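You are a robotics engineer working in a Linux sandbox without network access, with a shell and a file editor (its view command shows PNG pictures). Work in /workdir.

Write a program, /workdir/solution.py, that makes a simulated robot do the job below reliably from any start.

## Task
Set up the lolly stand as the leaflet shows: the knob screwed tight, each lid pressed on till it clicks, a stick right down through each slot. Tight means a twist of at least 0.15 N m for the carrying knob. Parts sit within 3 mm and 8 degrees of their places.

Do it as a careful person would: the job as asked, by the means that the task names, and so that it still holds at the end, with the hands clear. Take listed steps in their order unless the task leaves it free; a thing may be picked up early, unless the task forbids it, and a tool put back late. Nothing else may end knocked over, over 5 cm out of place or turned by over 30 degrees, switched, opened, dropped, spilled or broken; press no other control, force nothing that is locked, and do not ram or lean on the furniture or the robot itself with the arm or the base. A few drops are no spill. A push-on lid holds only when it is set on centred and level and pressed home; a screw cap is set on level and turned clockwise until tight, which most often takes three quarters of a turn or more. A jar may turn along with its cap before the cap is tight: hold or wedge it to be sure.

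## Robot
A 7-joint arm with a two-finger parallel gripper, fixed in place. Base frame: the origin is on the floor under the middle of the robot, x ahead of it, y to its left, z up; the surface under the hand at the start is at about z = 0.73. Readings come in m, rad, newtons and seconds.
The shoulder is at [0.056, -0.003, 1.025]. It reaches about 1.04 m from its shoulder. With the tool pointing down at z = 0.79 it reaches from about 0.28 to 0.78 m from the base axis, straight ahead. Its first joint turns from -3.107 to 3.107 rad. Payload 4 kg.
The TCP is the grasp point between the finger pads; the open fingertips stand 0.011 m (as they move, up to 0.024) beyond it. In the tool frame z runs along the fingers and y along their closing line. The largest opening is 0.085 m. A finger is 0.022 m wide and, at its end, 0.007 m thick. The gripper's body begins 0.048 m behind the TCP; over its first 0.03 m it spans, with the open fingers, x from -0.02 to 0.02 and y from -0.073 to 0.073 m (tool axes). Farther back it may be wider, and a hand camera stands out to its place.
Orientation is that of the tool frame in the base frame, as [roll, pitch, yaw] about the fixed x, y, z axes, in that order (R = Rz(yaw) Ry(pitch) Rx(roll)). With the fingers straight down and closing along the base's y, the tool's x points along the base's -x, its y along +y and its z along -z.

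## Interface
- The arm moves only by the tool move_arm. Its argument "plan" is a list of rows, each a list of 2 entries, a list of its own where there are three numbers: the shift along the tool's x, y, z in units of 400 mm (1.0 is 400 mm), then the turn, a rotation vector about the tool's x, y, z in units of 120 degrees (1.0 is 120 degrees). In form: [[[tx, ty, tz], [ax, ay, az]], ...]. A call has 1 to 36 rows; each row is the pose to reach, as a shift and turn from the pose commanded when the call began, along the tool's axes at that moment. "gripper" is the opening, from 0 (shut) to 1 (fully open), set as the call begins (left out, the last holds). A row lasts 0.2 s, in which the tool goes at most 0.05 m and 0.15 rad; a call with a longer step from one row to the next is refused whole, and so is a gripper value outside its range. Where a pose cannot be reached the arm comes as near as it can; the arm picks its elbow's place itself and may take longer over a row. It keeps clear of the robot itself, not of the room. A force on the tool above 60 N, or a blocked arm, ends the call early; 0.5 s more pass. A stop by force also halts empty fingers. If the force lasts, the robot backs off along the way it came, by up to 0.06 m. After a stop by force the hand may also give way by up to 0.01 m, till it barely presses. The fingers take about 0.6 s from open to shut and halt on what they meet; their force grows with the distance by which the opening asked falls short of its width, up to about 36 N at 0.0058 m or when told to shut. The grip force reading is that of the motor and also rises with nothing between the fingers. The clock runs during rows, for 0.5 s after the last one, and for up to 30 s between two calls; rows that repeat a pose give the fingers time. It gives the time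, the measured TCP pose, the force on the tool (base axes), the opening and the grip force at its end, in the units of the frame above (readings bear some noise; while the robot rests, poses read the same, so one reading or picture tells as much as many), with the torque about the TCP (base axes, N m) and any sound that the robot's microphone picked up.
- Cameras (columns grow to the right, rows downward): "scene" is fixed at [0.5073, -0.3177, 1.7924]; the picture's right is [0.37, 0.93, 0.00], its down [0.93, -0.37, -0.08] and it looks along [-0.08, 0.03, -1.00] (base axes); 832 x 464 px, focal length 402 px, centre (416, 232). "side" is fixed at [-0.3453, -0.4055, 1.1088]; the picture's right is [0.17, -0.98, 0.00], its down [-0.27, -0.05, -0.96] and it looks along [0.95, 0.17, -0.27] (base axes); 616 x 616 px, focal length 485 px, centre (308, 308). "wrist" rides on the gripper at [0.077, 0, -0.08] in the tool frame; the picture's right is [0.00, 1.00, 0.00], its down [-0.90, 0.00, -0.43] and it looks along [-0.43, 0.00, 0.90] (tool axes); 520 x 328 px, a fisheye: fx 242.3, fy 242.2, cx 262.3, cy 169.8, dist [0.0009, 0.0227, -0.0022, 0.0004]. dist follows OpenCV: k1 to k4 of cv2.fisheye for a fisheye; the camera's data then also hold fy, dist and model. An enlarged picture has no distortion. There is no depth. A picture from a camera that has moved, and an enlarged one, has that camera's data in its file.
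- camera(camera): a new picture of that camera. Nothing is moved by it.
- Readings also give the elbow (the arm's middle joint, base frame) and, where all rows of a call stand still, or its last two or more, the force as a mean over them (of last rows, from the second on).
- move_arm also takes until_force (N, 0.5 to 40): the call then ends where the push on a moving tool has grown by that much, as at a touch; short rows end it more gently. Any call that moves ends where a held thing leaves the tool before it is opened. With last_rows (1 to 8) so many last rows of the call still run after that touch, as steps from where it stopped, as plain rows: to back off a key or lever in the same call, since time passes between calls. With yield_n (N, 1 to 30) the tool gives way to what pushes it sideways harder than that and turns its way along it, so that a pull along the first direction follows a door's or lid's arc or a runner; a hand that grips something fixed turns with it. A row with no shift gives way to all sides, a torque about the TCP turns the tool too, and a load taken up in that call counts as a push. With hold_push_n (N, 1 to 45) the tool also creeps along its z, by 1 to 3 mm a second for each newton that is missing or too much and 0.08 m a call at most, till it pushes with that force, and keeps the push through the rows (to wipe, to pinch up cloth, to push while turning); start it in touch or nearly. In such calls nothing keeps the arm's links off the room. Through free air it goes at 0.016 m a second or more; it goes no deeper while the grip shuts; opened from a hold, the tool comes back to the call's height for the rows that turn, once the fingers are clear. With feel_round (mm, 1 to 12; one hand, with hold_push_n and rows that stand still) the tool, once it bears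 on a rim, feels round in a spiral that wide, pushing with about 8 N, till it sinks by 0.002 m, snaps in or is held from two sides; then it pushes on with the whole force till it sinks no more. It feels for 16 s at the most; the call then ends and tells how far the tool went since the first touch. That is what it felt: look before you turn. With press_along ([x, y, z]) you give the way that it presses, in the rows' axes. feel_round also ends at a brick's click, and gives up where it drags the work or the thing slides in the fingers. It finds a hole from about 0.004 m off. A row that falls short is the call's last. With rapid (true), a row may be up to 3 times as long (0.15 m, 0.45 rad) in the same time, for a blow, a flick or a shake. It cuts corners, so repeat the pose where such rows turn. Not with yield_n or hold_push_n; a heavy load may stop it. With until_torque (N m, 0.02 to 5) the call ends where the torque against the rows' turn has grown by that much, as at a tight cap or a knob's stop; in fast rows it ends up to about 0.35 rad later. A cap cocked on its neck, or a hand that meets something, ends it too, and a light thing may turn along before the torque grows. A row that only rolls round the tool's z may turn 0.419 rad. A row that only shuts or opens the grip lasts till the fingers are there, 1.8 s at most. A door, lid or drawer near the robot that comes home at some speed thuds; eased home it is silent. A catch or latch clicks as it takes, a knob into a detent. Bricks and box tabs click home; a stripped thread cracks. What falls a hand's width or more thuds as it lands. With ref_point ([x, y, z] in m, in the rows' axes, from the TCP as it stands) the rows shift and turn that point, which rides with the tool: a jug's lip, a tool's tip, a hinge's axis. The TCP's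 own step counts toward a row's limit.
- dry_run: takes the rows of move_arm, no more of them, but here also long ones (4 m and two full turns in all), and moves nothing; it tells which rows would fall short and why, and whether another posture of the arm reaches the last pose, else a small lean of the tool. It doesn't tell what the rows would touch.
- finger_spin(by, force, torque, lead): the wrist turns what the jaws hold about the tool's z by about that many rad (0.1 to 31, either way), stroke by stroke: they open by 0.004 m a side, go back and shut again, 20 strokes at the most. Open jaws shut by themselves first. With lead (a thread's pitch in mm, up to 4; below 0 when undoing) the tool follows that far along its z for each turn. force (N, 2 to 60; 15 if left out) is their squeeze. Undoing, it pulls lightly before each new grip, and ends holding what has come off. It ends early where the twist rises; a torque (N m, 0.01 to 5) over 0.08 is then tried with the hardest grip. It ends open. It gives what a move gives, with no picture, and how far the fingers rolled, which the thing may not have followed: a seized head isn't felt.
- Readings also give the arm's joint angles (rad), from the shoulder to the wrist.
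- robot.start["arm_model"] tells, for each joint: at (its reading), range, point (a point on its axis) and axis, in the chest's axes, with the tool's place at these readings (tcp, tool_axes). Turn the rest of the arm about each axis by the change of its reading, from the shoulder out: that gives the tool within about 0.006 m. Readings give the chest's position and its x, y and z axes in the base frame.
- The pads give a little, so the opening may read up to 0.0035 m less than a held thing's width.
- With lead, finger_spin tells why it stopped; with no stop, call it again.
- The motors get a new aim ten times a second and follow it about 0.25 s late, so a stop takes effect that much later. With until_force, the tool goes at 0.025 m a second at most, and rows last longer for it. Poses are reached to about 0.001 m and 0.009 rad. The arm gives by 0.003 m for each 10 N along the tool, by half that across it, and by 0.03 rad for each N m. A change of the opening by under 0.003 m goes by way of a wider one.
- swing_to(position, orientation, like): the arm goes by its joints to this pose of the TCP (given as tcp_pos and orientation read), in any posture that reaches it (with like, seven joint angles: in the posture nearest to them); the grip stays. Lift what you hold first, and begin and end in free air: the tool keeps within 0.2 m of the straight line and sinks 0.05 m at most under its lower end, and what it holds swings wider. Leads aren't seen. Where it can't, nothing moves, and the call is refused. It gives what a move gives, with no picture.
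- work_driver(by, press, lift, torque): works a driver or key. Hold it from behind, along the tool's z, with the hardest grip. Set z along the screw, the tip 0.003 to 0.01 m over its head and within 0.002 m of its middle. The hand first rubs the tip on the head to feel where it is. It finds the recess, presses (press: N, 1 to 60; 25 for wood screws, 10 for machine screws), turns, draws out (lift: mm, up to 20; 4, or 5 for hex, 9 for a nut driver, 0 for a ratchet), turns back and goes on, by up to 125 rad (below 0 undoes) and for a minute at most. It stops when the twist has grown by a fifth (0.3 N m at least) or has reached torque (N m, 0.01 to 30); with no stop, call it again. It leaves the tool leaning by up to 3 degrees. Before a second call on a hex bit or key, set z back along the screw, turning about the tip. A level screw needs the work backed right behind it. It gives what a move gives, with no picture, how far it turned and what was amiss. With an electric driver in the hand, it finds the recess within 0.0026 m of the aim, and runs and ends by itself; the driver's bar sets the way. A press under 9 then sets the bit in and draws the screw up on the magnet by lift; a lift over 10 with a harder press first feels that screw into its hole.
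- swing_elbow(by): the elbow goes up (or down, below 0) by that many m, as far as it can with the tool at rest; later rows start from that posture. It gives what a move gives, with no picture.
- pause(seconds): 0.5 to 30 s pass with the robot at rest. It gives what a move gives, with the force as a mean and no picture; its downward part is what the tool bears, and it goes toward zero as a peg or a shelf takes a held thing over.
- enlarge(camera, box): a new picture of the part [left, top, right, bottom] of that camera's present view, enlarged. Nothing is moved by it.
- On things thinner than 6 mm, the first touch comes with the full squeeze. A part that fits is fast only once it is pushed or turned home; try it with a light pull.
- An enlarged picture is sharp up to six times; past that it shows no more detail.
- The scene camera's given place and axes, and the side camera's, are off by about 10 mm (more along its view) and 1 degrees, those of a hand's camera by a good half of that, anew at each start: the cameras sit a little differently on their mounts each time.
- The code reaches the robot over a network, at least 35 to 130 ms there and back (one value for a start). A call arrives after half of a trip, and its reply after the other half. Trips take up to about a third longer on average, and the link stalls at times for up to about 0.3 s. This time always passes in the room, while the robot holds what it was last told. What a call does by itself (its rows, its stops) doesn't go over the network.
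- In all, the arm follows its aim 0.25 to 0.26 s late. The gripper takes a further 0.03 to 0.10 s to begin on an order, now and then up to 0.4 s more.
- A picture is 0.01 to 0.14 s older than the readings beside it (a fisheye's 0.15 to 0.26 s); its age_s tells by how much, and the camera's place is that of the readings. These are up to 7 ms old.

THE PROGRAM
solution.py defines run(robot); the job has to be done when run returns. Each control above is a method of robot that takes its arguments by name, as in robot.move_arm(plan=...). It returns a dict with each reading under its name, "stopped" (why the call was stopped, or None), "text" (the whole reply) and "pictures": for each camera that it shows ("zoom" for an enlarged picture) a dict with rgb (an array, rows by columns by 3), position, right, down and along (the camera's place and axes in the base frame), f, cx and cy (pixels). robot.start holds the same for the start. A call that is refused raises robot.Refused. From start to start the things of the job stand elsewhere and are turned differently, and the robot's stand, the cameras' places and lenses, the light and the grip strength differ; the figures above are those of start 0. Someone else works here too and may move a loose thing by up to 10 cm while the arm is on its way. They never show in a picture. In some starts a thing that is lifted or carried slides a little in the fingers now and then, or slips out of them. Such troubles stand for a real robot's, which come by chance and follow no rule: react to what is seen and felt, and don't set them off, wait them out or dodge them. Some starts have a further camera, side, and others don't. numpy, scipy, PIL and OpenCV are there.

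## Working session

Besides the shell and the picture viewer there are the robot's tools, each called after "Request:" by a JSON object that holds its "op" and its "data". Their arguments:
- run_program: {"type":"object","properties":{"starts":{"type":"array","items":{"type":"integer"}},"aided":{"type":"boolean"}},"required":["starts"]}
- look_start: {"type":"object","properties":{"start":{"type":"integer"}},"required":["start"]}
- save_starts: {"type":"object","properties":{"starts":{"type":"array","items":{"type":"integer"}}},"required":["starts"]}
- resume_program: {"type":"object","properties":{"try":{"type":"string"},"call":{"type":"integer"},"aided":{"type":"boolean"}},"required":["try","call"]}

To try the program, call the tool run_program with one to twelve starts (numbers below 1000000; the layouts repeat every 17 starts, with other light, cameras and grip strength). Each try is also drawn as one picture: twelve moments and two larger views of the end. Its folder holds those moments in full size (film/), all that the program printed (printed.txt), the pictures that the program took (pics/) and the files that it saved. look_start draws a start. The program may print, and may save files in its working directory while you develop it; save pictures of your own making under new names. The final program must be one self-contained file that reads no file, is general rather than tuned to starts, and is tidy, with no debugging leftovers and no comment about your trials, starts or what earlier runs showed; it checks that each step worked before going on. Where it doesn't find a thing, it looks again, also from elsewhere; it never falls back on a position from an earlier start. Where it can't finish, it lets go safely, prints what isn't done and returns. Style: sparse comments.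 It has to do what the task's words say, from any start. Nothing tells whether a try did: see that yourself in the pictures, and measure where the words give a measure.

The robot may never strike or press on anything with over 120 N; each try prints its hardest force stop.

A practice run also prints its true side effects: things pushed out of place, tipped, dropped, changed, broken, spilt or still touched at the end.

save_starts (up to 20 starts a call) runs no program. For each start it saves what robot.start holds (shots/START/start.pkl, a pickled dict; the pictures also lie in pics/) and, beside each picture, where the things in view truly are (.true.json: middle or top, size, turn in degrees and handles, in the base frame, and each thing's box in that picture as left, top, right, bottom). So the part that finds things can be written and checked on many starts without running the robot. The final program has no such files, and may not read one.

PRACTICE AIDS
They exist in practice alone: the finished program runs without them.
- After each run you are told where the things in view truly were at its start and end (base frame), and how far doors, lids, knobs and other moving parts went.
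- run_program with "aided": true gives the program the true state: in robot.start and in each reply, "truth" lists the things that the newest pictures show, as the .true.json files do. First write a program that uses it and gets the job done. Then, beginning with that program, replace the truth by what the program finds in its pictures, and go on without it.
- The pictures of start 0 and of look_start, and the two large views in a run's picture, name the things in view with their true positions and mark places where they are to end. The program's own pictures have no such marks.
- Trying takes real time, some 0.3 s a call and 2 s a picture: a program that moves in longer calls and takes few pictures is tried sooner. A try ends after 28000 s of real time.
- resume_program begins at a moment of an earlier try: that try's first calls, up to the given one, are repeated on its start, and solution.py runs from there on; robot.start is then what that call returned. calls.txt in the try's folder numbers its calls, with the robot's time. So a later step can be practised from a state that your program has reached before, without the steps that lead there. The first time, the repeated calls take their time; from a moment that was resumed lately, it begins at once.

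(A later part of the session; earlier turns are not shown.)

```bash
cd /workdir && ls && wc -l src/*.py && cat src/a_geometry.py src/b_vision.py
```

```text
dev
dump.py
dump2.py
mont.py
pics
runs
shots
solution.py
src
start0
  298 src/a_geometry.py
  224 src/b_vision.py
  216 src/c_scene.py
  147 src/d_arm.py
  183 src/e_plan.py
  553 src/f_job.py
   74 src/z_debug.py
 1695 total
"""Sets up the lolly stand: ring holder, knob, moulds, lids and sticks, in the leaflet's order."""
from collections import namedtuple
from contextlib import suppress
from functools import partial
from itertools import islice, product

import cv2
import numpy as np
from numpy.linalg import inv
from scipy.ndimage import map_coordinates, maximum_filter
from scipy.spatial.distance import cdist
from scipy.spatial.transform import Rotation

UP = np.array([0., 0., 1.])


class Unfinished(Exception):
    """A step that could not be done."""


class Setback(Exception):
    """A mishap that another attempt may mend."""


# ---------------------------------------------------------------- frames

def frame(axes=np.eye(3), origin=(0, 0, 0)):
    pose = np.eye(4)
    pose[:3, :3], pose[:3, 3] = axes, origin
    return pose


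def turn(vector):
    return Rotation.from_rotvec(vector).as_matrix()


def rotvec(axes):
    return Rotation.from_matrix(axes).as_rotvec()


def twist(six):
    return frame(turn(six[3:6]), six[:3])


def upright(origin, yaw=0.):
    return frame(turn(yaw * UP), origin)


def raised(pose, by):
    return frame(origin=by * UP) @ pose


def apply(pose, points):
    return points @ pose[:3, :3].T + pose[:3, 3]


def norm(vectors):
    return np.linalg.norm(vectors, axis=-1)


def unit(vectors):
    return vectors / np.maximum(norm(vectors), 1e-12)[..., None]


def level(angle):
    return np.stack([np.cos(angle), np.sin(angle), np.zeros_like(angle)], -1)


def bearing(vector):
    return np.arctan2(vector[..., 1], vector[..., 0])


def wrap(angle, period=2 * np.pi):
    return (angle + period / 2) % period - period / 2


def lean(pose):
    return np.arccos(np.clip(pose[2, 2], -1, 1))


def apart(one, other, shift, angle):
    return norm(one[:3, 3] - other[:3, 3]) > shift or norm(rotvec(one[:3, :3].T @ other[:3, :3])) > angle


def attitude(heading, tilt):
    """Tool axes with the camera's side toward `heading` and the fingers leaning that way by `tilt`."""
    return turn(heading * UP) @ turn([0, -tilt, 0]) @ np.diag([1., -1., -1.])


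# ---------------------------------------------------------------- the hand

MOUNT = frame(attitude(np.pi / 2, 0) @ np.diag([1., -1., -1.]), (.0771, 0, -.0804))
MOUNT[:3, :3] = turn([0, -.445, 0]) @ MOUNT[:3, :3]


def fingertip(width):
    """How far the fingertips stand beyond the TCP."""
    return np.sqrt(.0571 ** 2 - (width / 2 - .0042) ** 2) - .0331


def hand_boxes(width):
    """The hand as boxes in the tool frame, each a low and a high corner."""
    gap, tip = width / 2, fingertip(width)
    finger = np.array([[(-.011, gap, tip - .038), (.011, gap + .007, tip)],
                       [(-.008, gap, tip - .04), (.008, gap + .0145, tip - .006)],
                       [(-.018, gap, tip - .06), (.018, gap + .034, tip - .039)],
                       [(-.018, .01, -.095), (.018, .061 + gap / 3, tip - .06)]])
    body = [[(-.02, -.04, -.075), (.02, .04, -.048)],
            [(-.038, -.04, -.16), (.038, .04, -.075)],
            [(-.058, -.016, -.118), (-.034, .016, -.083)],
            [(.066, -.014, -.113), (.104, .014, -.078)],
            [(.03, -.045, -.162), (.08, .045, -.14)],
            [(-.044, -.044, -.35), (.044, .044, -.16)]]
    return np.concatenate([finger, np.sort(finger * [1, -1, 1], axis=1), body])


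def hand_points(width):
    """Points along the edges and over the lower faces of the hand's boxes."""
    points = []
    for low, high in hand_boxes(width):
        pitch = .01 if high[2] > -.1 else .03
        axes = [np.linspace(a, b, int((b - a) / pitch) + 2) for a, b in zip(low, high)]
        grid = np.stack(np.meshgrid(*axes), -1).reshape(-1, 3)
        points.append(grid[(((grid == low) | (grid == high)).sum(1) >= 2) | (grid[:, 2] == high[2])])
    return np.concatenate(points)


# ---------------------------------------------------------------- the parts

# Radius against height; a part's frame lies in the middle of its foot.
PROFILE = {kind: np.array(nodes).T for kind, nodes in {
    'base': [(0, .078), (.004, .078), (.0041, .0127), (.0565, .0127), (.0566, .009), (.075, .009),
             (.079, .004), (.0935, .004)],
    'holder': [(0, .017), (.022, .017)],
    'knob': [(0, .011), (.015, .011), (.0399, .0076), (.04, .0157), (.0535, .0157), (.058, .011)],
    'mould': [(0, .0138), (.026, .016), (.0528, .0181), (.053, .022), (.0552, .022), (.0554, .0184),
              (.074, .0184), (.075, .0175)],
    'lid': [(0, .022), (.0134, .022), (.0135, .009), (.022, .009)],
    'stick': [(z, .004) for z in np.linspace(0, .114, 9)],
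    'rack': [(0, .022), (.035, .024)]}.items()}
RINGS = .062 * level(np.arange(6) * np.pi / 3)
SLOTS = np.array([(0, y, 0) for y in np.arange(-2.5, 3) * .032])
RACK = np.array([.024, .096, .035])
# How a part lies when it has fallen over, with its middle over the origin and its top toward x.
LYING = {'knob': frame(turn([0, 1.454, 0]), (-.029, 0, .0109)),
         'mould': frame(turn([0, 1.42, 0]), (-.037, 0, .0136)),
         'lid': frame(turn([0, np.pi / 2, 0]), (-.011, 0, .022)),
         'stick': frame(turn([0, np.pi / 2, 0]) @ turn(np.pi / 2 * UP), (-.057, 0, .001))}
UPTURNED = {kind: frame(turn([0, np.pi, 0]), PROFILE[kind][0, -1] * UP) for kind in ('lid', 'stick')}

# What an edge shows in: brightness of either sign, or a colour that is stronger inside.
PLAIN, LIGHT, GREEN, PINK, WOOD, PALE_WOOD = range(6)


def circle(radius, z, channel, count=48, centre=0., side=1, bulge=0.):
    """Edge points as rows of place, tangent, outward direction, channel and rounding."""
    out = level((np.arange(count) + .5) * 2 * np.pi / count)
    return np.c_[out * radius + z * UP + centre, np.cross(UP, out), out * side, [(channel, bulge)] * count]


def segment(start, end, out, channel, count):
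    share = np.arange(1, count + 1)[:, None] / (count + 1)
    return np.c_[start + (end - start) * share, [[*unit(end - start), *out, channel, 0]] * count]


def polygon(corners, channel, count, side=1):
    corners = np.array(corners)
    return np.vstack([segment(a, b, side * np.cross(unit(b - a), UP), channel, count)
                      for a, b in zip(corners, np.roll(corners, -1, 0))])


def hexagon(across, z, side=1):
    return polygon(level(np.radians(30 + 60 * np.arange(6))) * across / 3 ** .5 + z * UP, PLAIN, 5, side)


def rectangle(x, y, z, channel, count):
    return polygon([(x, y, z), (-x, y, z), (-x, -y, z), (x, -y, z)], channel, count)


def flanks(r0, z0, r1, z1, eye, channel, count):
    """The two outlines of a cone as the eye sees them."""
    cosine = (r0 + (r1 - r0) / (z1 - z0) * (eye[2] - z0)) / max(norm(eye[:2]), 1e-6)
    if abs(cosine) > .9:
        return np.zeros((0, 11))
    sides = level(bearing(eye) + np.array([1, -1]) * np.arccos(cosine))
    return np.vstack([segment(out * r0 + z0 * UP, out * r1 + z1 * UP, out, channel, count) for out in sides])


def facing_away(edges, eye, margin=0.):
    return edges[(unit(eye - edges[:, :3]) * edges[:, 6:9]).sum(1) < margin]


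def edge_model(kind, eye):
    """The edges that a part shows to an eye, both in the part's frame."""
    if kind == 'base':
        edges = [circle(.0766, .004, LIGHT, 96), circle(.0127, .0565, PLAIN, 36),
                 circle(.003, .0935, PLAIN, 12), flanks(.0127, .008, .0127, .0565, eye, PLAIN, 10)]
    elif kind == 'holder':
        rings = np.vstack([circle(radius, .0037, PLAIN, 30, centre, side)
                           for centre in RINGS for radius, side in ((.026, 1), (.019, -1))])
        edges = [facing_away(rings[norm(rings[:, :2]) > .038], eye, .05),
                 facing_away(np.vstack([circle(.017, .022, PLAIN, 24), hexagon(.017, .022, -1)]), eye, .2)]
    elif kind == 'knob':
        edges = [circle(r, z, PINK, 36) for r, z in ((.011, 0), (.0155, .04), (.0155, .0535), (.011, .058))]
        edges += [flanks(.011, 0, .011, .015, eye, PINK, 6), flanks(.011, .015, .0076, .04, eye, PINK, 8),
                  flanks(.0155, .04, .0155, .0535, eye, PINK, 6)]
    elif kind == 'mould':
        edges = [circle(.0132, .0012, GREEN, bulge=.0009), circle(.0212, .0538, GREEN, bulge=.001),
                 circle(.0175, .0738, GREEN, bulge=.0009), circle(.0169, .074, LIGHT, side=-1, bulge=.0009),
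                 flanks(.014, 0, .0183, .053, eye, GREEN, 12), flanks(.0184, .056, .0184, .074, eye, GREEN, 6)]
    elif kind == 'lid':
        edges = [circle(.022, 0, PINK, 64), circle(.022, .0134, PINK, 64),
                 flanks(.022, 0, .022, .0134, eye, PINK, 4)]
    elif kind == 'stick':
        out = unit(np.cross(UP, eye))
        corner = np.sign(out) * (.005, .001, 0)
        edges = [segment(side * corner + .004 * UP, side * corner + .11 * UP, side * out, WOOD, 24) for side in (1, -1)]
        if abs(eye[1]) > abs(eye[0]):
            edges += [segment(np.array([-.002, 0, z]), np.array([.002, 0, z]), side * UP, WOOD, 4)
                      for z, side in ((0, -1), (.114, 1))]
    else:
        top, foot = rectangle(*RACK, WOOD, 16), rectangle(*RACK[:2], 0, WOOD, 16)
        edges = [facing_away(top, eye), foot[((eye - foot[:, :3]) * foot[:, 6:9]).sum(1) > 0]]
    return np.vstack(edges)


def post_edges(_):
    return np.vstack([hexagon(.016, .075), hexagon(.011, .079)])


def slot_edges(eye):
    foot = rectangle(.009, .0078, .0134, PLAIN, 12)
    slot = np.vstack(np.split(rectangle(.0056, .0015, .018, PLAIN, 12), 4)[::2])
    return np.vstack([rectangle(.009, .0078, .0215, PLAIN, 12), foot[((eye - foot[:, :3]) * foot[:, 6:9]).sum(1) > 0],
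                      slot[((eye - slot[:, :3]) * slot[:, 6:9]).sum(1) < .8 * eye[2]]])


class Thing:
    def __init__(self, kind, pose):
        self.kind, self.pose = kind, pose

    @property
    def origin(self):
        return self.pose[:3, 3]

    @property
    def yaw(self):
        return bearing(self.pose[:3, 0])

    @property
    def fallen(self):
        return lean(self.pose) > 1

    def ball(self):
        """Middle and radius of a ball that holds the thing."""
        heights, radii = PROFILE[self.kind]
        radius = .1 if self.kind in ('holder', 'rack') else np.hypot(radii, heights - heights[-1] / 2).max()
        return apply(self.pose, heights[-1] / 2 * UP), radius

    def contains(self, points):
        local = apply(inv(self.pose), points)
        z, radius = local[..., 2], norm(local[..., :2])
        if self.kind in ('rack', 'stick'):
            half = RACK * [1, 1, .5] if self.kind == 'rack' else np.array([.005, .0015, .057])
            return (abs(local - half[2] * UP) < half - .0003).all(-1)
        inside = radius < np.interp(z, *PROFILE[self.kind], left=0, right=0) - .0003
        if self.kind == 'holder':
            flat = level(wrap(bearing(local), np.pi / 3)) * radius[..., None]
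            off = norm(flat - RINGS[0])
            spoke = (abs(flat[..., 1]) < .006) & (radius < .04)
            inside |= (z > 0) & (z < .0036) & (spoke | (off > .019) & (off < .026))
        return inside

    def blocks(self, points, ways, length):
        """Which rays, from points along unit ways, pass through the thing."""
        middle, radius = self.ball()
        nearest = ((middle - points) * ways).sum(1)
        near = (norm(points + ways * nearest[:, None] - middle) < radius) & (nearest > -radius)
        steps = nearest[near, None] + np.linspace(-radius, radius, 64)
        inside = self.contains(points[near, None] + ways[near, None] * steps[..., None])
        near[near] = (inside & (steps > .001) & (steps < length)).any(1)
        return near

    def discs(self):
        """Level discs that outline the thing, as rows of middle and radius in its own frame."""
        if self.kind == 'rack':
            return np.array([(0, y, z, .027) for _, y, _ in SLOTS for z in (0, RACK[2])])
        discs = [(0, 0, z, r) for z, r in PROFILE[self.kind].T]
        return np.array(discs + [(x, y, .004, .026) for x, y, _ in RINGS if self.kind == 'holder'])

    def outline(self):
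        rim = level(np.arange(12) * np.pi / 6)
        return apply(self.pose, np.vstack([disc[:3] + disc[3] * rim for disc in self.discs()]))

    def columns(self):
        """Upright cylinders that cover the thing, as rows of x, y, top and radius."""
        nodes = self.discs()
        return np.c_[apply(self.pose, nodes[:, :3]) + np.outer(nodes[:, 3] * np.sin(lean(self.pose)), UP), nodes[:, 3]]


# ---------------------------------------------------------------- pictures

class View:
    """A picture and its camera. `error` is the mounting error that all wrist views share."""

    def __init__(self, picture, error, width=.085):
        axes = np.array([picture[key] for key in ('right', 'down', 'along')]).T
        self.given = frame(Rotation.from_matrix(axes).as_matrix(), picture['position'])
        self.tool = self.given @ inv(MOUNT)
        self.error, self.width = error, width
        self.focal = np.array([picture['f'], picture.get('fy', picture['f'])])
        self.centre = np.array([picture['cx'], picture['cy']]) - .5
        self.dist = picture.get('dist')
        self.raw = picture['rgb']  #D
        self.rgb = cv2.GaussianBlur(picture['rgb'].astype(np.float32), (0, 0), .8)
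        self.size = np.array(self.rgb.shape[1::-1])
        r, g, b = self.rgb.transpose(2, 0, 1)
        light = (r + g + b) / 3
        self.channels = np.array([light, light, g - (r + b) / 2, r - g, g - b])

    @property
    def pose(self):
        return self.given @ twist(self.error)

    @property
    def eye(self):
        return self.pose[:3, 3]

    def project(self, points):
        local = apply(inv(self.pose), points)
        if self.dist is None:
            return self.centre + self.focal * local[..., :2] / np.maximum(local[..., 2:], 1e-4)
        angle = np.arctan2(norm(local[..., :2]), local[..., 2])
        angle = angle * np.polyval([*self.dist[::-1], 1], np.minimum(angle, 1.3) ** 2)
        return self.centre + self.focal * unit(local[..., :2]) * angle[..., None]

    def covers(self, pixels):
        inside = ((pixels > 3) & (pixels < self.size - 4)).all(-1)
        return inside if self.dist is None else inside & (norm(pixels - self.centre) < 1.08 * self.focal[0])

    def behind_hand(self, points, margin=.0005):
        start, end = apply(inv(self.tool), self.eye), apply(inv(self.tool), points)
        boxes = hand_boxes(self.width)[:9] + np.array([-margin, margin])[:, None]
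        shares = (boxes[None] - start) / (end - start + 1e-9)[:, None, None]
        enter, leave = shares.min(2).max(-1), shares.max(2).min(-1)
        return ((enter < leave) & (enter > 0) & (enter < 1)).any(1)

    def colour(self, channel):
        """Where the picture has a part's colour, whatever the light and the camera's cast."""
        logs = np.log(self.rgb + 8)
        tints = (logs - logs.mean(2, keepdims=True)).reshape(-1, 3)
        bright = self.channels[LIGHT].ravel() > np.median(self.channels[LIGHT])
        r, g, b = (logs - np.median(tints[bright], 0)).transpose(2, 0, 1)
        mask = {GREEN: (g - r > .1) & (g - b > .3), PINK: (r - g > .25) & (b - g > -.06),
                WOOD: (r - g > .1) & (g - b > .17) & (r - b > .4), PALE_WOOD: (r > g) & (g - b > .13)}[channel]
        return mask.astype(np.float32)

    def sample(self, image, points):
        """An image's values at a grid of points; NaN where the view does not show them."""
        shown = np.ones(image.shape, np.uint8)
        for low, high in hand_boxes(self.width)[:9] if self.dist is not None else []:
            corners = self.project(apply(self.tool, np.array(list(product(*zip(low - .002, high + .002))))))
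            cv2.fillConvexPoly(shown, cv2.convexHull(corners.astype(np.int32)), 0)
        pixels = self.project(points).astype(np.float32)
        values = cv2.remap(np.where(shown, image, np.nan).astype(np.float32), pixels, None, cv2.INTER_LINEAR)
        return np.where(self.covers(pixels), values, np.nan)


class Edges:
    """The strength of a picture's edges across a thing's visible model edges, within a span."""

    def __init__(self, view, thing, others, span, model=None):
        eye = view.eye
        rows = (model or partial(edge_model, thing.kind))(apply(inv(thing.pose), eye))
        points = apply(thing.pose, rows[:, :3])
        ways, out = unit(eye - points), rows[:, 6:9] @ thing.pose[:3, :3].T
        across = unit(np.cross(rows[:, 3:6] @ thing.pose[:3, :3].T, ways))
        across *= np.sign((across * out).sum(1))[:, None]
        points = points + across * rows[:, 10:]
        channel, beside = rows[:, 9].astype(int), points + across * .0006
        hidden = ~view.covers(view.project(points)) | view.behind_hand(beside)
        if model is None:
            behind = thing.blocks(beside, -ways, 1.) & (channel >= GREEN)
            hidden |= behind | thing.blocks(beside + ways * .002, ways, 1.) & (channel != LIGHT)
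        for other in others:
            if other is not thing:
                hidden |= other.blocks(beside, ways, 1.)
        self.points, self.across, channel = points[~hidden], across[~hidden], channel[~hidden]
        self.step = norm(thing.ball()[0] - eye) / view.focal[0]
        self.half = max(int(span / self.step), 3)
        offsets = np.arange(-self.half - 1, self.half + 2) * self.step
        u, v = np.moveaxis(view.project(self.points[:, None] + self.across[:, None] * offsets[:, None]), -1, 0)
        values, light = (map_coordinates(view.channels, [u * 0 + which, v, u], order=1, mode='nearest')
                         for which in (channel[:, None], LIGHT))
        drop = (values[:, :-2] - values[:, 2:]) / (light.mean(1, keepdims=True) + 20)
        self.strength = np.where(channel[:, None] == PLAIN, abs(drop), drop)

    def support(self, shifts):
        """How well the edges would fit, for each shift of the thing."""
        index = np.rint(shifts @ self.across.T / self.step).astype(int) + self.half
        padded = np.pad(np.tanh(np.maximum(self.strength, 0) / .08), ((0, 0), (1, 1)))
        return padded[np.arange(len(padded)), np.clip(index + 1, 0, 2 * self.half + 2)].sum(1)

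    def offsets(self):
        """For each point the distance to the picture's edge, and whether there is one."""
        nearness = np.exp(-.5 * np.linspace(-1, 1, 2 * self.half + 1) ** 2)
        index = np.clip((self.strength * nearness).argmax(1), 1, 2 * self.half - 1)
        before, peak, after = (self.strength[np.arange(len(index)), index + k] for k in (-1, 0, 1))
        fraction = np.clip((after - before) / np.maximum(2 * (2 * peak - before - after), 1e-6), -1, 1)
        return (index - self.half + fraction) * self.step, (peak > .025) & (peak >= before) & (peak >= after)

    def equations(self, about):
        """Weighted rows that tie a small twist of the thing, in the frame `about`, to its edges."""
        offsets, found = self.offsets()
        noise = max(self.step, .0004)
        weight = found / noise / np.sqrt(1 + (offsets / noise) ** 2)
        points, across = apply(inv(about), self.points), self.across @ about[:3, :3]
        return np.c_[across, np.cross(points, across)] * weight[:, None], offsets * weight

    def agreeing(self):
        offsets, found = self.offsets()
        return found & (abs(offsets) < max(self.step, .0006))


STANDING = np.array([.02, .02, 1e-5, 1e-5, 1e-5, .1])


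def fit(views, group, others, search=.004, slack=STANDING, about=None, model=None):
    """Moves a rigid group of things onto its edges in the views. Returns the share that agrees.

    `slack` is how far each part of the twist may be expected to go, in the frame `about`."""
    about = frame(origin=group[0].ball()[0]) if about is None else about
    starts = [thing.pose for thing in group]

    def edges_at(six, span):
        for thing, start in zip(group, starts):
            thing.pose = about @ twist(six) @ inv(about) @ start
        return [Edges(view, thing, others, span, model) for view in views for thing in group]

    six = np.zeros(6)
    edges = edges_at(six, search * 1.5)
    steps = np.arange(-search, search, max(min(e.step for e in edges), search / 25))
    shifts = np.zeros((len(steps) ** 2, 3))
    shifts[:, np.argsort(slack[:3])[1:]] = list(product(steps, steps))
    six[:3] = shifts[sum(e.support(shifts @ about[:3, :3].T) for e in edges).argmax()]
    for span in np.minimum((.003, .002, .0015, .0012, .001), search):
        rows, wanted = zip(*(e.equations(about @ twist(six)) for e in edges_at(six, span)))
        six += np.linalg.lstsq(np.vstack([*rows, np.diag(1 / slack)]), np.r_[np.concatenate(wanted), -six / slack],
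                               rcond=None)[0]
    agreeing = np.concatenate([e.agreeing() for e in edges_at(six, .0015)])
    return agreeing.sum() / max(len(agreeing), 25)


def fit_yaw(view, thing, model, span):
    """Turns a thing about its own axis, within a span, to where the edges of `model` fit best."""
    def support(pose):
        steps = np.linspace(-.0008, .0008, 7)
        edges = Edges(view, Thing(thing.kind, pose), [], .0015, model)
        return edges.support(np.array(list(product(steps, steps, [0]))) @ pose[:3, :3].T).max() / max(len(edges.points), 1)

    poses = [thing.pose @ upright((0, 0, 0), yaw) for yaw in np.arange(-span / 2, span / 2, .04)]
    copy = Thing(thing.kind, max(poses, key=support))
    fit([view], [copy], [], .001, STANDING, copy.pose, model)
    thing.pose = frame(copy.pose[:3, :3], thing.origin)


class Ground:
    """A square of the table, as a grid onto which views are laid flat."""

    def __init__(self, centre, z, half=.55, cell=.0025):
        steps = np.arange(-half, half, cell)
        self.cell = cell
        self.points = np.stack(np.meshgrid(steps, steps, [0.], indexing='ij'), -1)[:, :, 0] + [*centre[:2], z]

    def lay(self, view, image, height=0.):
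        return view.sample(image, self.points + height * UP)

    def slopes(self, view, height=0.):
        """The view's brightness gradient on the grid, squashed to a length under one."""
        light = self.lay(view, np.log(view.channels[LIGHT] + 8), height)
        slope = np.stack(np.gradient(light), -1)
        return slope / (norm(slope) + .04)[..., None]

    def disc(self, radius):
        size = int(radius / self.cell + 1)
        return (np.hypot(*np.mgrid[-size:size + 1, -size:size + 1]) * self.cell <= radius).astype(np.float32)

    def match(self, image, shape, yaws):
        """The pose at which `shape`, a test on level points, correlates best with the image."""
        size = int(.11 / self.cell)
        offsets = np.stack([*np.mgrid[-size:size + 1, -size:size + 1] * self.cell, np.zeros((2 * size + 1,) * 2)], -1)
        best = (-1, None)
        for yaw in yaws:
            pattern = cv2.GaussianBlur(shape(offsets @ turn(yaw * UP)).astype(np.float32), (0, 0), .8)
            padded = np.nan_to_num(image).astype(np.float32) + .01 * (np.indices(image.shape).sum(0) % 2).astype(np.float32)
            scores = cv2.matchTemplate(padded, pattern, cv2.TM_CCOEFF_NORMED)
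            i, j = np.unravel_index(scores.argmax(), scores.shape)
            if scores[i, j] > best[0]:
                best = (scores[i, j], upright(self.points[i + size, j + size], yaw))
        return best

    def line(self, slopes, length, angles):
        """The straight edge of that length that brightens most toward one of the angles."""
        best = (-1, None)
        grid = np.stack(np.meshgrid(np.arange(.1, .55, self.cell), np.arange(-.55, .55, .005), [0.], indexing='ij'), -1)[:, :, 0]
        for angle in angles:
            points = apply(upright(self.points.mean((0, 1)), angle), grid)
            cells = ((points - self.points[0, 0]) / self.cell)[..., 1::-1].astype(np.float32)
            local = cv2.remap((slopes @ turn(angle * UP)[:2, :2]).astype(np.float32), cells, None, cv2.INTER_LINEAR)
            scores = cv2.blur(local[..., 0] - abs(local[..., 1]), (int(length / .005), 1), borderType=cv2.BORDER_CONSTANT)
            if scores.max() > best[0]:
                best = (scores.max(), upright(points.reshape(-1, 3)[scores.argmax()], angle))
        return best

    def peaks(self, scores, least):
        tops = (scores == maximum_filter(scores, 9)) & (scores > least)
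        return self.points[tops][np.argsort(-scores[tops])]


def mean_of(layers, doubt=0.):
    """The mean over the layers that have a value; `doubt` counts against thin evidence."""
    return np.nansum(layers, 0) / np.maximum(np.isfinite(layers).sum(0) + doubt, 1e-6)
```

```bash
cd /workdir && cat src/c_scene.py
```

```text
# ---------------------------------------------------------------- the scene

COLOUR = {'lid': PINK, 'knob': PINK, 'mould': GREEN, 'stick': WOOD, 'rack': WOOD}
# Height and radius of level cuts that lie inside a standing part.
CUTS = {'lid': [(.007, .021)],
        'knob': [(.007, .01), (.025, .008), (.047, .015)],
        'mould': [(.005, .013), (.035, .016), (.07, .018)]}
# Points on the leaning leaflet, from the middle of its foot.
LEAFLET = np.array([(x, y, 1.1 * x) for x in np.arange(.01, .21, .02) for y in np.arange(-.22, .23, .02)])


class Scene:
    """What is known of the table: its height, the things on it and what the hand must keep off."""

    def __init__(self):
        self.error = np.zeros(6)
        self.table = .73
        self.things = []
        self.clutter = np.zeros((0, 4))
        self.walls = []
        self.leaflets = []

    def columns(self, *without):
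        return np.vstack([self.clutter, *(np.c_[apply(pose, LEAFLET), np.full(len(LEAFLET), .014)] for pose in self.leaflets),
                          *(thing.columns() for thing in self.things if thing not in without)])

    def wall_gap(self, points):
        return min([.015 - apply(inv(wall), points)[..., 0].max() for wall in self.walls], default=1.)

    def rough_middles(self, picture):
        """Where the green and the pink parts gather, from the room's camera."""
        view = View(picture, np.zeros(6))
        ground = Ground(np.zeros(2), self.table, 1.1, .005)
        middles = []
        for channel in (GREEN, PINK):
            points = ground.points[ground.lay(view, view.colour(channel), .03) > .5]
            points = points[norm(points[:, :2]) < 1.]
            middles.append(np.median(points, 0) if len(points) > 20 else None)
        return middles

    def find_holder(self, view, centre, height=0.):
        ground = Ground(centre, self.table + height)
        light = ground.lay(view, np.log(view.channels[LIGHT] + 8), .003)
        blur = [cv2.GaussianBlur(layer.astype(np.float32), (0, 0), 5) for layer in (np.nan_to_num(light), np.isfinite(light))]
        relief = np.clip(light - blur[0] / (blur[1] + 1e-6), -.15, .15)
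        shape = Thing('holder', np.eye(4))
        score, pose = ground.match(relief, lambda points: shape.contains(points + .002 * UP), np.radians(np.arange(0, 60, 5)))
        log('holder score', score)  #D
        return Thing('holder', pose) if score > .3 else None

    def sight_holder(self, view, centre):
        """The holder as a view shows it before calibration, when it may seem too near or too far."""
        for height in (0, .015, -.015, .03, -.03):
            if holder := self.find_holder(view, centre, height):
                shares = [fit([view], [holder], [], .005, np.array([.02, .02, .02, .02, .02, .1])) for _ in range(2)]
                if shares[-1] > .75:
                    return holder
        return None

    def find_base(self, views, centre):
        ground = Ground(centre, self.table)
        rims = mean_of([norm(ground.slopes(view, .003)) for view in views], .5)
        score, pose = ground.match(rims, lambda points: abs(norm(points) - .078) < .002, [0.])
        base = Thing('base', pose)
        share = fit(views, [base], self.things)
        log('base score', score, share)  #D
        return base if score > .3 and share > .25 else None

    def wood(self, views, centre):
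        ground = Ground(centre, self.table, .6, .004)
        return ground, mean_of([ground.lay(view, view.colour(WOOD), RACK[2] - .005) for view in views], .3)

    def find_rack(self, views, centre):
        ground, wood = self.wood(views, centre)
        score, pose = ground.match(wood, lambda points: (abs(points) < RACK).all(-1), np.radians(np.arange(0, 180, 4)))
        rack = Thing('rack', pose)
        share = fit(views, [rack], self.things, .008)
        log('rack score', score, share)  #D
        return rack if score > .5 and share > .2 else None

    def find_clutter(self, views, centre, rack):
        """Other wooden things on the table, which may be tall."""
        ground, wood = self.wood(views, centre)
        solid = ground.points[::2, ::2][cv2.erode(wood, np.ones((3, 3)))[::2, ::2] > .7]
        solid = solid[(abs(apply(inv(rack.pose), solid)) > RACK + .02).any(1)]
        self.clutter = np.c_[solid + .1 * UP, np.full(len(solid), .006)]

    def find_bounds(self, views, centre, outward):
        """The leaflet that leans behind the parts, and the table's sides, where walls may rise."""
        ground = Ground(centre, self.table)
        slopes = mean_of([ground.slopes(view) for view in views], .5)
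        score, leaflet = ground.line(slopes, .41, outward + np.radians(np.arange(-65, 65, .5)))
        log('leaflet', score, leaflet[:3, 3], bearing(leaflet[:3, 0]))  #D
        if score > .3:
            self.leaflets, outward = [leaflet], bearing(leaflet[:3, 0])
        sides = [ground.line(-slopes, .5, outward + np.radians(side + np.arange(-25, 25, .5))) for side in (90, -90)]
        log('walls', [(round(s, 2), p[:2, 3], bearing(p[:3, 0])) for s, p in sides])  #D
        self.walls = [pose for score, pose in sides if score > .3]

    def unexplained(self, view, kind):
        """Where a view has the colour of that kind of part; NaN where a known thing accounts for it."""
        mask = view.colour(PALE_WOOD if kind == 'stick' else COLOUR[kind])
        for thing in self.things:
            pixels = view.project(thing.outline())
            if COLOUR.get(thing.kind) == COLOUR[kind] and view.covers(pixels).any():
                cv2.fillConvexPoly(mask, cv2.convexHull(pixels.astype(np.int32)), np.nan)
        return mask

    def off_leaflet(self, ground, scores):
        """The scores without those that the leaflet's drawings cast on the ground behind it."""
        for pose in self.leaflets:
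            x, y, _ = np.moveaxis(apply(inv(pose), ground.points), -1, 0)
            scores = np.where((x > 0) & (abs(y) < .21 + x / 3), 0, scores)
        return scores

    def best_fit(self, kind, poses, views, searches):
        """Of several guesses at a part's pose the one that fits best, with the share of its edges that agree."""
        parts = [Thing(kind, pose) for pose in poses]
        shares = [[fit(views, [part], self.things, search) for search in searches][-1] for part in parts]
        log('  ', kind, parts[np.argmax(shares)].ball()[0], np.round(shares, 2))  #D
        return max(shares), parts[np.argmax(shares)]

    def find_standing(self, kind, views, centre, half=.55):
        """The parts of a kind that stand on end, best first, and are not among the known things."""
        ground, layers = Ground(centre, self.table, half), []
        for view in views:
            mask, filled = self.unexplained(view, kind), []
            for z, radius in CUTS[kind]:
                flat, disc = ground.lay(view, mask, z), ground.disc(radius)
                share, shown = (cv2.filter2D(layer.astype(np.float32), -1, disc / disc.sum())
                                for layer in (np.nan_to_num(flat), np.isfinite(flat)))
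                filled.append(np.where(shown > .9, share, np.nan))
            layers.append(np.mean(filled, 0))
        found, ends = [], [np.eye(4), UPTURNED[kind]] if kind in UPTURNED else [np.eye(4)]
        for place in ground.peaks(self.off_leaflet(ground, mean_of(layers, .1)), .65)[:25]:
            if all(norm(thing.origin[:2] - place[:2]) > .025 for thing in self.things + [part for _, part in found]):
                share, part = self.best_fit(kind, [upright(place) @ end for end in ends], views, [.006])
                if share > .45:
                    found.append((share, part))
        return [part for _, part in sorted(found, key=lambda pair: -pair[0])]

    def find_fallen(self, kind, views, centre, half):
        """A part of that kind that lies on its side, if there is one."""
        ground, shape = Ground(centre, self.table, half), Thing(kind, LYING[kind])
        height = shape.ball()[0][2]
        image = self.off_leaflet(ground, mean_of([ground.lay(view, self.unexplained(view, kind), height) for view in views], .3))
        for _ in range(3):
            score, pose = ground.match(image ** 2, lambda points: shape.contains(points + height * UP), np.radians(np.arange(0, 180, 6)))
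            log('fallen', kind, score)  #D
            if score < .45:
                break
            poses = [pose @ upright((0, 0, 0), yaw) @ shape.pose for yaw in (0, np.pi)]
            share, part = self.best_fit(kind, poses, views, [.01, .005])
            if share > .3:
                return [part]
            image[norm(ground.points - pose[:3, 3]) < .04] = 0
        return []

    def calibrate(self, views, things):
        """Fits the camera's mounting error, the table's height and the standing things together."""
        for span in (.003, .003, .002, .0015, .001, .001):
            blocks, wanted = [], []
            for view, (k, thing) in product(views, enumerate(things)):
                edges = Edges(view, thing, self.things, span)
                if edges.agreeing().sum() < .3 * len(edges.points):
                    continue
                own, offsets = edges.equations(thing.pose)
                block = np.zeros((len(own), 7 + 3 * len(things)))
                block[:, :6], block[:, 6] = -edges.equations(view.pose)[0], own[:, 2]
                block[:, 7 + 3 * k:10 + 3 * k] = own[:, [0, 1, 5]]
                blocks.append(block)
                wanted.append(offsets)
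            damping = np.diag(np.full(7 + 3 * len(things), 30.))
            change = np.linalg.lstsq(np.vstack([*blocks, damping]), np.r_[np.concatenate(wanted), 0 * damping[0]], rcond=None)[0]
            self.shift_calibration(change[:7])
            for thing, (x, y, yaw) in zip(things, change[7:].reshape(-1, 3)):
                thing.pose = thing.pose @ upright((x, y, 0), yaw)
        log('calibrated', self.error, self.table, np.median(abs(np.concatenate(wanted))))  #D

    def shift_calibration(self, change):
        error = twist(self.error) @ twist(change[:6])
        self.error[:] = *error[:3, 3], *rotvec(error[:3, :3])
        self.table += change[6]
        for thing in self.things:
            thing.pose = raised(thing.pose, change[6])

    def calibrate_roughly(self, views, centre):
        """A first calibration, from where the holder seems to lie in each view. Returns the holder."""
        seen = []
        for view in views:
            if holder := self.sight_holder(view, centre):
                edges = Edges(view, holder, [], .002)
                offsets, good = edges.offsets()[0], edges.agreeing()
                seen.append((view, holder, edges.points[good], edges.across[good], offsets[good]))
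        if len(seen) < 4:
            return None
        holder = Thing('holder', upright([*seen[0][1].origin[:2], self.table], seen[0][1].yaw))
        sights = []
        for view, own, points, across, offsets in seen:
            relabel = upright((0, 0, 0), own.yaw - holder.yaw - wrap(own.yaw - holder.yaw, np.pi / 3))
            sights.append((view, apply(relabel @ inv(own.pose), points), across @ view.pose[:3, :3],
                           apply(inv(view.pose), points + across * offsets[:, None])))
        for _ in range(5):
            rows, wanted = [np.diag(np.repeat([.03, 0], [7, 3]))], [np.zeros(10)]
            for view, model, across, found in sights:
                points = apply(inv(view.pose) @ holder.pose, model)
                normal = across @ (inv(view.pose) @ holder.pose)[:3, :3]
                rows.append(np.c_[-across, -np.cross(points, across), normal[:, [2, 0, 1]], np.cross(model, normal)[:, 2]])
                wanted.append(((found - points) * across).sum(1))
            change = np.linalg.lstsq(np.vstack(rows), np.concatenate(wanted), rcond=None)[0]
            self.shift_calibration(change[:7])
            holder.pose = holder.pose @ upright((*change[7:9], change[6]), change[9])
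        log('rough', len(seen), self.error, self.table, np.median(abs(np.concatenate(wanted))))  #D
        return holder
```

```bash
cd /workdir && cat src/d_arm.py src/e_plan.py
```

```text
# ---------------------------------------------------------------- the arm

UPPER_ARM, FOREARM, WRIST_TO_TCP = .4208, .3143, .3096
REACH, MOST_BEND = .712, 1.95


class Arm:
    """Moves the tool through poses in the base frame and keeps track of where it is."""

    def __init__(self, robot):
        self.robot, self.reply = robot, robot.start
        self.shoulder = np.add(robot.start['chest position'], [*robot.start['arm_model']['point'][0][:2], 0])
        self.lens = robot.start['pictures']['wrist']
        self.pose, self.failed = self.measured(), []

    @property
    def width(self):
        return self.reply['width']

    def measured(self):
        return frame(Rotation.from_euler('xyz', self.reply['orientation']).as_matrix(), self.reply['tcp_pos'])

    def wrist(self, pose):
        """The wrist's centre, seen from the shoulder."""
        return pose[:3, 3] - WRIST_TO_TCP * pose[:3, 2] - self.shoulder

    def elbow(self, pose):
        """The elbow at its highest, seen from the shoulder."""
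        way, length = unit(self.wrist(pose)), norm(self.wrist(pose))
        along = (UPPER_ARM ** 2 - FOREARM ** 2 + length ** 2) / (2 * length)
        return way * along + unit(UP - way * way[2]) * np.sqrt(max(UPPER_ARM ** 2 - along ** 2, 0))

    def bend(self, pose):
        return np.arccos(np.clip(unit(self.wrist(pose) - self.elbow(pose)) @ pose[:3, 2], -1, 1))

    def winding(self, pose, near=0.):
        """How far the hand is wound from facing away from the shoulder."""
        return near + wrap(bearing(pose[:3, 1]) + np.pi / 2 - bearing(self.wrist(pose)) - near)

    def strain(self, pose):
        """A cost for coming near the arm's limits, or near a pose that has failed; infinite beyond the limits."""
        wrist, bend, winding = self.wrist(pose), self.bend(pose), abs(self.winding(pose))
        if not .26 < norm(wrist) < REACH or norm(wrist[:2]) < .15 or bend > MOST_BEND or winding > 2.6:
            return np.inf
        failures = sum(not apart(pose, other, .08, .3) for other in self.failed)
        return .05 * winding ** 2 + 10 * max(norm(wrist) - .68, 0) + max(.3 - bend, 0) + 2 * failures

    def within_reach(self, pose):
        wrist = self.wrist(pose)
        excess = norm(wrist[:2]) - np.sqrt(REACH ** 2 - wrist[2] ** 2)
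        return frame(origin=-max(excess, 0) * level(bearing(wrist))) @ pose

    def path(self, goals, step=.04):
        """Poses from here through the goals, in steps that a row can take."""
        joints = self.reply['joint angles']
        poses, wound = [self.pose], self.winding(self.pose, joints[6] + joints[4] * np.cos(joints[5]))
        for goal in goals:
            start, ends = poses[-1], (poses[-1], goal)
            first, last = (bearing(self.wrist(end)) + by for end, by in zip(ends, (wound, self.winding(goal))))
            leaning = [turn(-by * UP) @ end[:3, :3] for end, by in zip(ends, (first, last))]
            tip, shift = rotvec(leaning[0].T @ leaning[1]), goal[:3, 3] - start[:3, 3]
            least = int(max(norm(shift) / step, np.hypot(last - first, norm(tip)) / .13)) + 1
            for count in range(least, 4 * least + 9):
                leg = [self.within_reach(frame(turn((first + (last - first) * share) * UP) @ leaning[0] @ turn(tip * share),
                                               start[:3, 3] + shift * share)) for share in np.arange(1, count + 1) / count]
                if norm(np.diff([pose[:3, 3] for pose in [start, *leg]], axis=0)).max() < .048:
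                    break
            if count > 1 or norm(shift) > .0001 or norm(tip) + abs(last - first) > .001:
                poses += leg + leg[-1:]
            wound = self.winding(goal)
        return poses[1:]

    def run(self, poses, **options):
        """Follows the poses, a row each. Returns whether a touch that was asked for ended the move."""
        for first in range(0, len(poses), 36):
            steps = [inv(self.pose) @ pose for pose in poses[first:first + 36]]
            plan = [[(step[:3, 3] / .4).tolist(), (rotvec(step[:3, :3]) / np.radians(120)).tolist()] for step in steps]
            self.reply = self.robot.move_arm(plan=plan, **options)
            self.pose = self.pose @ steps[-1]
            trace(self, len(steps), options)  #D
            stopped = self.reply['stopped']
            if stopped or norm(self.pose[:3, 3] - self.reply['tcp_pos']) > .012 and 'hold_push_n' not in options:
                self.pose = self.measured()
                if not stopped or 'asked' not in stopped:
                    self.failed.append(poses[-1])
                    raise Setback(stopped or 'the arm fell short')
                return True
        return False

    def move(self, *goals, step=.04, **options):
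        poses = self.path(goals, step) or [self.pose]
        return self.run(poses + poses[-1:], **options)

    def feel(self, goal, force, step=.004):
        """Goes slowly toward the goal till it meets that force. Returns whether it did."""
        return self.run(self.path([goal], step) or [self.pose], until_force=force)

    def settle(self, goal):
        """Corrects what the arm has missed the goal by."""
        for _ in range(3):
            self.pose = self.measured()
            if not apart(self.pose, goal, .0005, .008):
                break
            self.move(goal)

    def grip(self, opening):
        self.run([self.pose] * 4, gripper=opening / .085)

    def raise_elbow(self):
        drift = np.array(self.reply['elbow']) - self.shoulder - self.elbow(self.pose)
        if norm(drift) > .1:
            self.reply = self.robot.swing_elbow(by=float(abs(drift[2]) + .02))
            trace(self, 'elbow', drift)  #D

    def astray(self):
        """Whether the shoulder or the wrist is turning over, so that its joints soon run out."""
        joints = self.reply['joint angles']
        return max(abs(joints[0] - bearing(self.wrist(self.pose))), abs(joints[4])) > 1.3

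    def swing(self, pose):
        """Goes by the joints to a pose in free air, arriving with the elbow up."""
        like = [float(bearing(self.wrist(pose))), .3, 0, 1.5, 0, 1.3, float(self.winding(pose))]
        orientation = Rotation.from_matrix(pose[:3, :3]).as_euler('xyz').tolist()
        with suppress(self.robot.Refused):
            self.reply = self.robot.swing_to(position=pose[:3, 3].tolist(), orientation=orientation, like=like)
            self.pose = self.measured()
        trace(self, 'swing', like)  #D

    def look(self, error, *balls):
        """A view from the hand: enlarged round the balls if there are any."""
        if balls:
            middles, radii = map(np.array, zip(*balls))
            local, lens = apply(inv(self.pose @ MOUNT @ twist(error)), middles), self.lens
            pixels = unit(local[:, :2]) * np.arctan2(norm(local[:, :2]), local[:, 2])[:, None] * lens['f']
            spans = (np.arctan(radii / norm(local)) * lens['f'])[:, None] + 12
            low, high = (pixels - spans).min(0), (pixels + spans).max(0)
            size = np.array(lens['rgb'].shape[1::-1])
            half = int(np.clip((high - low).max() / 2, 44, size.min() / 2 - 2))
            u, v = np.clip((low + high) / 2 + (lens['cx'], lens['cy']), half + 1, size - half - 1).astype(int).tolist()
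            picture = self.robot.enlarge(camera='wrist', box=[u - half, v - half, u + half, v + half])['pictures']['zoom']
        else:
            picture = self.robot.camera(camera='wrist')['pictures']['wrist']
        view = View(picture, error, self.width)
        self.pose = view.tool
        return view


# ---------------------------------------------------------------- planning

# width: between the pads; low: the pads' lowest corner over the part's foot; opening: to come and go with;
# turns: in how many turns it fits its seat; entry: how far over its seat it can first touch;
# headings (as indices) and tilts: how the hand may hold it.
Handling = namedtuple('Handling', 'width low opening turns entry headings tilts')
HEADINGS = np.arange(48) * np.pi / 24
TILTS = (0, .12, .25, .38, .5, .62, .75, -.15, -.3, -.45)
STEEP = tuple(side * tilt for side in (1, -1) for tilt in np.arange(.37, 1.95, .15))
FROM_ABOVE = (44, 46, 0, 2, 4, 20, 22, 24, 26, 28)
HANDLING = {'holder': Handling(.034, .0065, .048, 6, .0225, range(48), TILTS),
            'knob': Handling(.0315, .038, .046, 48, .007, range(48), (0,)),
            'mould': Handling(.0368, .0575, .05, 48, .052, range(48), TILTS),
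            'lid': Handling(.044, .002, .054, 2, .0105, range(48), TILTS),
            'stick': Handling(.002, .096, .016, 2, .083, (0, 24), TILTS)}
RIGHTING = {'knob': Handling(.0315, .034, .046, 24, .01, FROM_ABOVE, STEEP),
            'mould': Handling(.0368, .0585, .054, 24, .01, FROM_ABOVE, STEEP),
            'lid': Handling(.044, .002, .054, 24, .01, (46, 0, 2, 22, 24, 26), STEEP),
            'stick': Handling(.01, .094, .024, 2, .083, (12, 36), STEEP)}
UPENDING = Handling(.044, -.008, .054, 24, .01, range(0, 48, 2), (2.15, 2.25, 2.35, 2.45, -2.15, -2.25, -2.35, -2.45))


class Seat:
    """A place for a part, fixed to the thing that carries it."""

    def __init__(self, host, offset):
        self.host, self.offset = host, offset

    @property
    def pose(self):
        return self.host.pose @ self.offset


class Hold:
    """A part in the fingers: how it was gripped, how it sits there now, and where it can be put down."""

    def __init__(self, part, tool):
        self.part, self.handling, self.rest = part, handling_of(part), part.pose
        self.gripped = self.in_hand = inv(tool) @ part.pose
        self.gripped[1, 3] = 0
        self.parking = False

    def tool(self, pose):
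        """Where the tool is when the part has that pose."""
        return pose @ inv(self.in_hand)

    def park(self, place, by):
        """Marks the part to be put down: on a new place, if there is one, turned about its own axis."""
        self.parking = True
        if place:
            self.rest, self.gripped, self.in_hand = place.pose, self.gripped @ inv(by), self.in_hand @ inv(by)


def handling_of(part):
    return UPENDING if lean(part.pose) > 2.5 else (RIGHTING if part.fallen else HANDLING)[part.kind]


def grip_on(handling, heading, tilt):
    """The tool's pose in the frame of a part that it holds."""
    axes = attitude(HEADINGS[heading], tilt)
    # A flat stick is pinched with the pads' lowest edge on the table.
    bite = (.0025 - .011 * abs(np.cos(tilt))) / abs(np.sin(tilt)) if handling is RIGHTING['stick'] else .008
    contact = (handling.low + bite * abs(np.cos(tilt)) + .011 * abs(np.sin(tilt))) * UP
    return frame(axes, contact - axes[:, 2] * (fingertip(handling.width) - bite))


class Planner:
    """Chooses grips and ways that the arm reaches and that keep the hand off everything else."""

    def __init__(self, arm, scene):
        self.arm, self.scene = arm, scene

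    def costs(self, poses, opening, rise, part):
        """How awkward it is to come down to each of these poses."""
        hand, columns = hand_points(opening), self.scene.columns(part)
        costs = np.array([max(self.arm.strain(pose), self.arm.strain(raised(pose, rise))) for pose in poses])
        for k in np.flatnonzero(np.isfinite(costs)):
            points = apply(poses[k], hand)
            near = columns[columns[:, 2] > points[:, 2].min() - .02]
            low = points[points[:, 2] < near[:, 2].max(initial=0) + .02]
            near = near[norm(near[:, :2] - poses[k][:2, 3]) < norm(low[:, :2] - poses[k][:2, 3]).max(initial=0) + .1]
            gaps = np.maximum(cdist(low[:, :2], near[:, :2]) - near[:, 3], low[:, 2:] - near[:, 2])
            heights = points[:, 2] - self.scene.table
            gaps = np.array([gaps.min(initial=.02), self.scene.wall_gap(points) / 2, heights[hand[:, 2] < -.035].min() / 3])
            tilt = np.pi - lean(poses[k])
            costs[k] += ((.004 / gaps) ** 2).sum() + max(tilt, 3 * tilt - 1.5) + 300 * max(.002 - heights.min(), 0)
            if gaps.min() < .001 or heights.min() < -.002:
                costs[k] = np.inf
        return costs

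    def table(self, part, pose, headings, rise):
        """The cost of each tilt and heading of the hand on a part at this pose."""
        handling = handling_of(part)
        poses = [pose @ grip_on(handling, heading, tilt) for tilt in handling.tilts for heading in headings]
        table = np.full((len(handling.tilts), len(HEADINGS)), np.inf)
        table[:, list(headings)] = self.costs(poses, handling.opening, rise, part).reshape(len(table), -1)
        return table

    def taking(self, part):
        return self.table(part, part.pose, handling_of(part).headings, .04)

    def setting(self, part, seats):
        """The cost of each tilt and heading of the hand for setting a part into the best of the seats."""
        handling = handling_of(part)
        rolls = range(0, len(HEADINGS), len(HEADINGS) // handling.turns)
        headings = sorted({(heading + roll) % len(HEADINGS) for heading in handling.headings for roll in rolls})
        tables = [self.table(part, seat.pose, headings, handling.entry + .04) for seat in seats]
        return np.min([np.roll(table, roll, 1) for table in tables for roll in rolls] or [np.inf], 0)

    def in_order(self, parts):
        """Fallen parts first, then those with the least choice of grips, while most seats are free."""
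        def rank(part):
            choice = np.exp(-self.taking(part)).sum()
            return not part.fallen, choice if choice > .3 else 1e3 - choice

        return sorted(parts, key=rank)

    def grip(self, part, seats):
        """The grip that serves best both to take the part and to set it into one of the seats, if any does."""
        handling, setting = handling_of(part), self.setting(part, seats)
        total = self.taking(part) + setting
        if handling is RIGHTING['stick']:
            # Either end of a lying stick may serve as its top.
            pose, part.pose = part.pose, part.pose @ UPTURNED['stick']
            other = self.taking(part) + setting
            total, part.pose = (other, part.pose) if other.min() < total.min() else (total, pose)
        tilt, heading = np.unravel_index(total.argmin(), total.shape)
        log('grip', part.kind, part.origin, 'tilt', handling.tilts[tilt], 'heading', wrap(part.yaw + HEADINGS[heading]), 'cost', total.min())  #D
        return grip_on(handling, heading, handling.tilts[tilt]) if np.isfinite(total.min()) else None

    def seat(self, hold, seats):
        """The seat, and the turn in it, that the held part is best set into."""
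        handling = hold.handling
        turns = [upright((0, 0, 0), yaw) for yaw in np.arange(handling.turns) * 2 * np.pi / handling.turns]
        costs = np.array([self.costs([hold.tool(seat.pose @ by) for by in turns], handling.opening,
                                     handling.entry + .03, hold.part) for seat in seats])
        log('seat costs', costs.min(1))  #D
        if np.isinf(costs.min()):
            return None, None
        which, by = np.unravel_index(costs.argmin(), costs.shape)
        return seats[which], turns[by]

    def inland(self, pose):
        """The pose, moved off the walls so far that the hand can turn."""
        for wall in self.scene.walls:
            ends = apply(inv(wall) @ pose, np.array([(0, 0, 0), (0, 0, -WRIST_TO_TCP)]))[:, 0]
            pose = frame(origin=-wall[:3, 0] * max((ends + (.14, .08)).max(), 0)) @ pose
        return pose

    def way(self, goal, opening, held=None):
        """Goals that lead up, across at a height that clears everything, and down to the goal."""
        start, scene = self.arm.pose, self.scene
        points, columns = hand_points(opening), scene.columns(held)
        if held:
            points = np.vstack([points, apply(inv(start), held.outline())])
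        height = max(start[2, 3], goal[2, 3])
        if apart(start, frame(goal[:3, :3], [*goal[:2, 3], start[2, 3]]), .04, .5):
            height = max(height, *(pose[2, 3] + scene.table + .09 - apply(pose, points)[:, 2].min() for pose in (start, goal)))
        least_gap = min(.04, *(scene.wall_gap(apply(pose, points)) - .003 for pose in (start, goal)))
        unbend = avoid_walls = False
        for _ in range(6):
            ends = [raised(pose, height - pose[2, 3]) for pose in (start, goal)]
            via = [frame(attitude(bearing(pose[:3, 1]) + np.pi / 2, 0), pose[:3, 3]) for pose in ends] if unbend else []
            way = [ends[0], *(map(self.inland, via or ends) if avoid_walls else via), ends[1]]
            path = self.arm.path(way, .015) or [start]
            swept = np.array([apply(pose, points) for pose in path])
            if not unbend and max(map(self.arm.bend, path)) > max(MOST_BEND, *map(self.arm.bend, ends)) + .03:
                log('unbend')  #D
                unbend = True
                continue
            if not avoid_walls and scene.wall_gap(swept) < least_gap:
                avoid_walls = True
                continue
            swept = swept[len(self.arm.path(way[:1], .015)):].reshape(-1, 3)
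            swept = swept[swept[:, 2] < columns[:, 2].max(initial=0) + .018]
            near = cdist(swept[:, :2], columns[:, :2]) < columns[:, 3] + .012
            lift = np.max((columns[:, 2] + .018 - swept[:, 2:])[near], initial=0)
            if lift < .002:
                break
            height += lift
        return [*way, goal]
```

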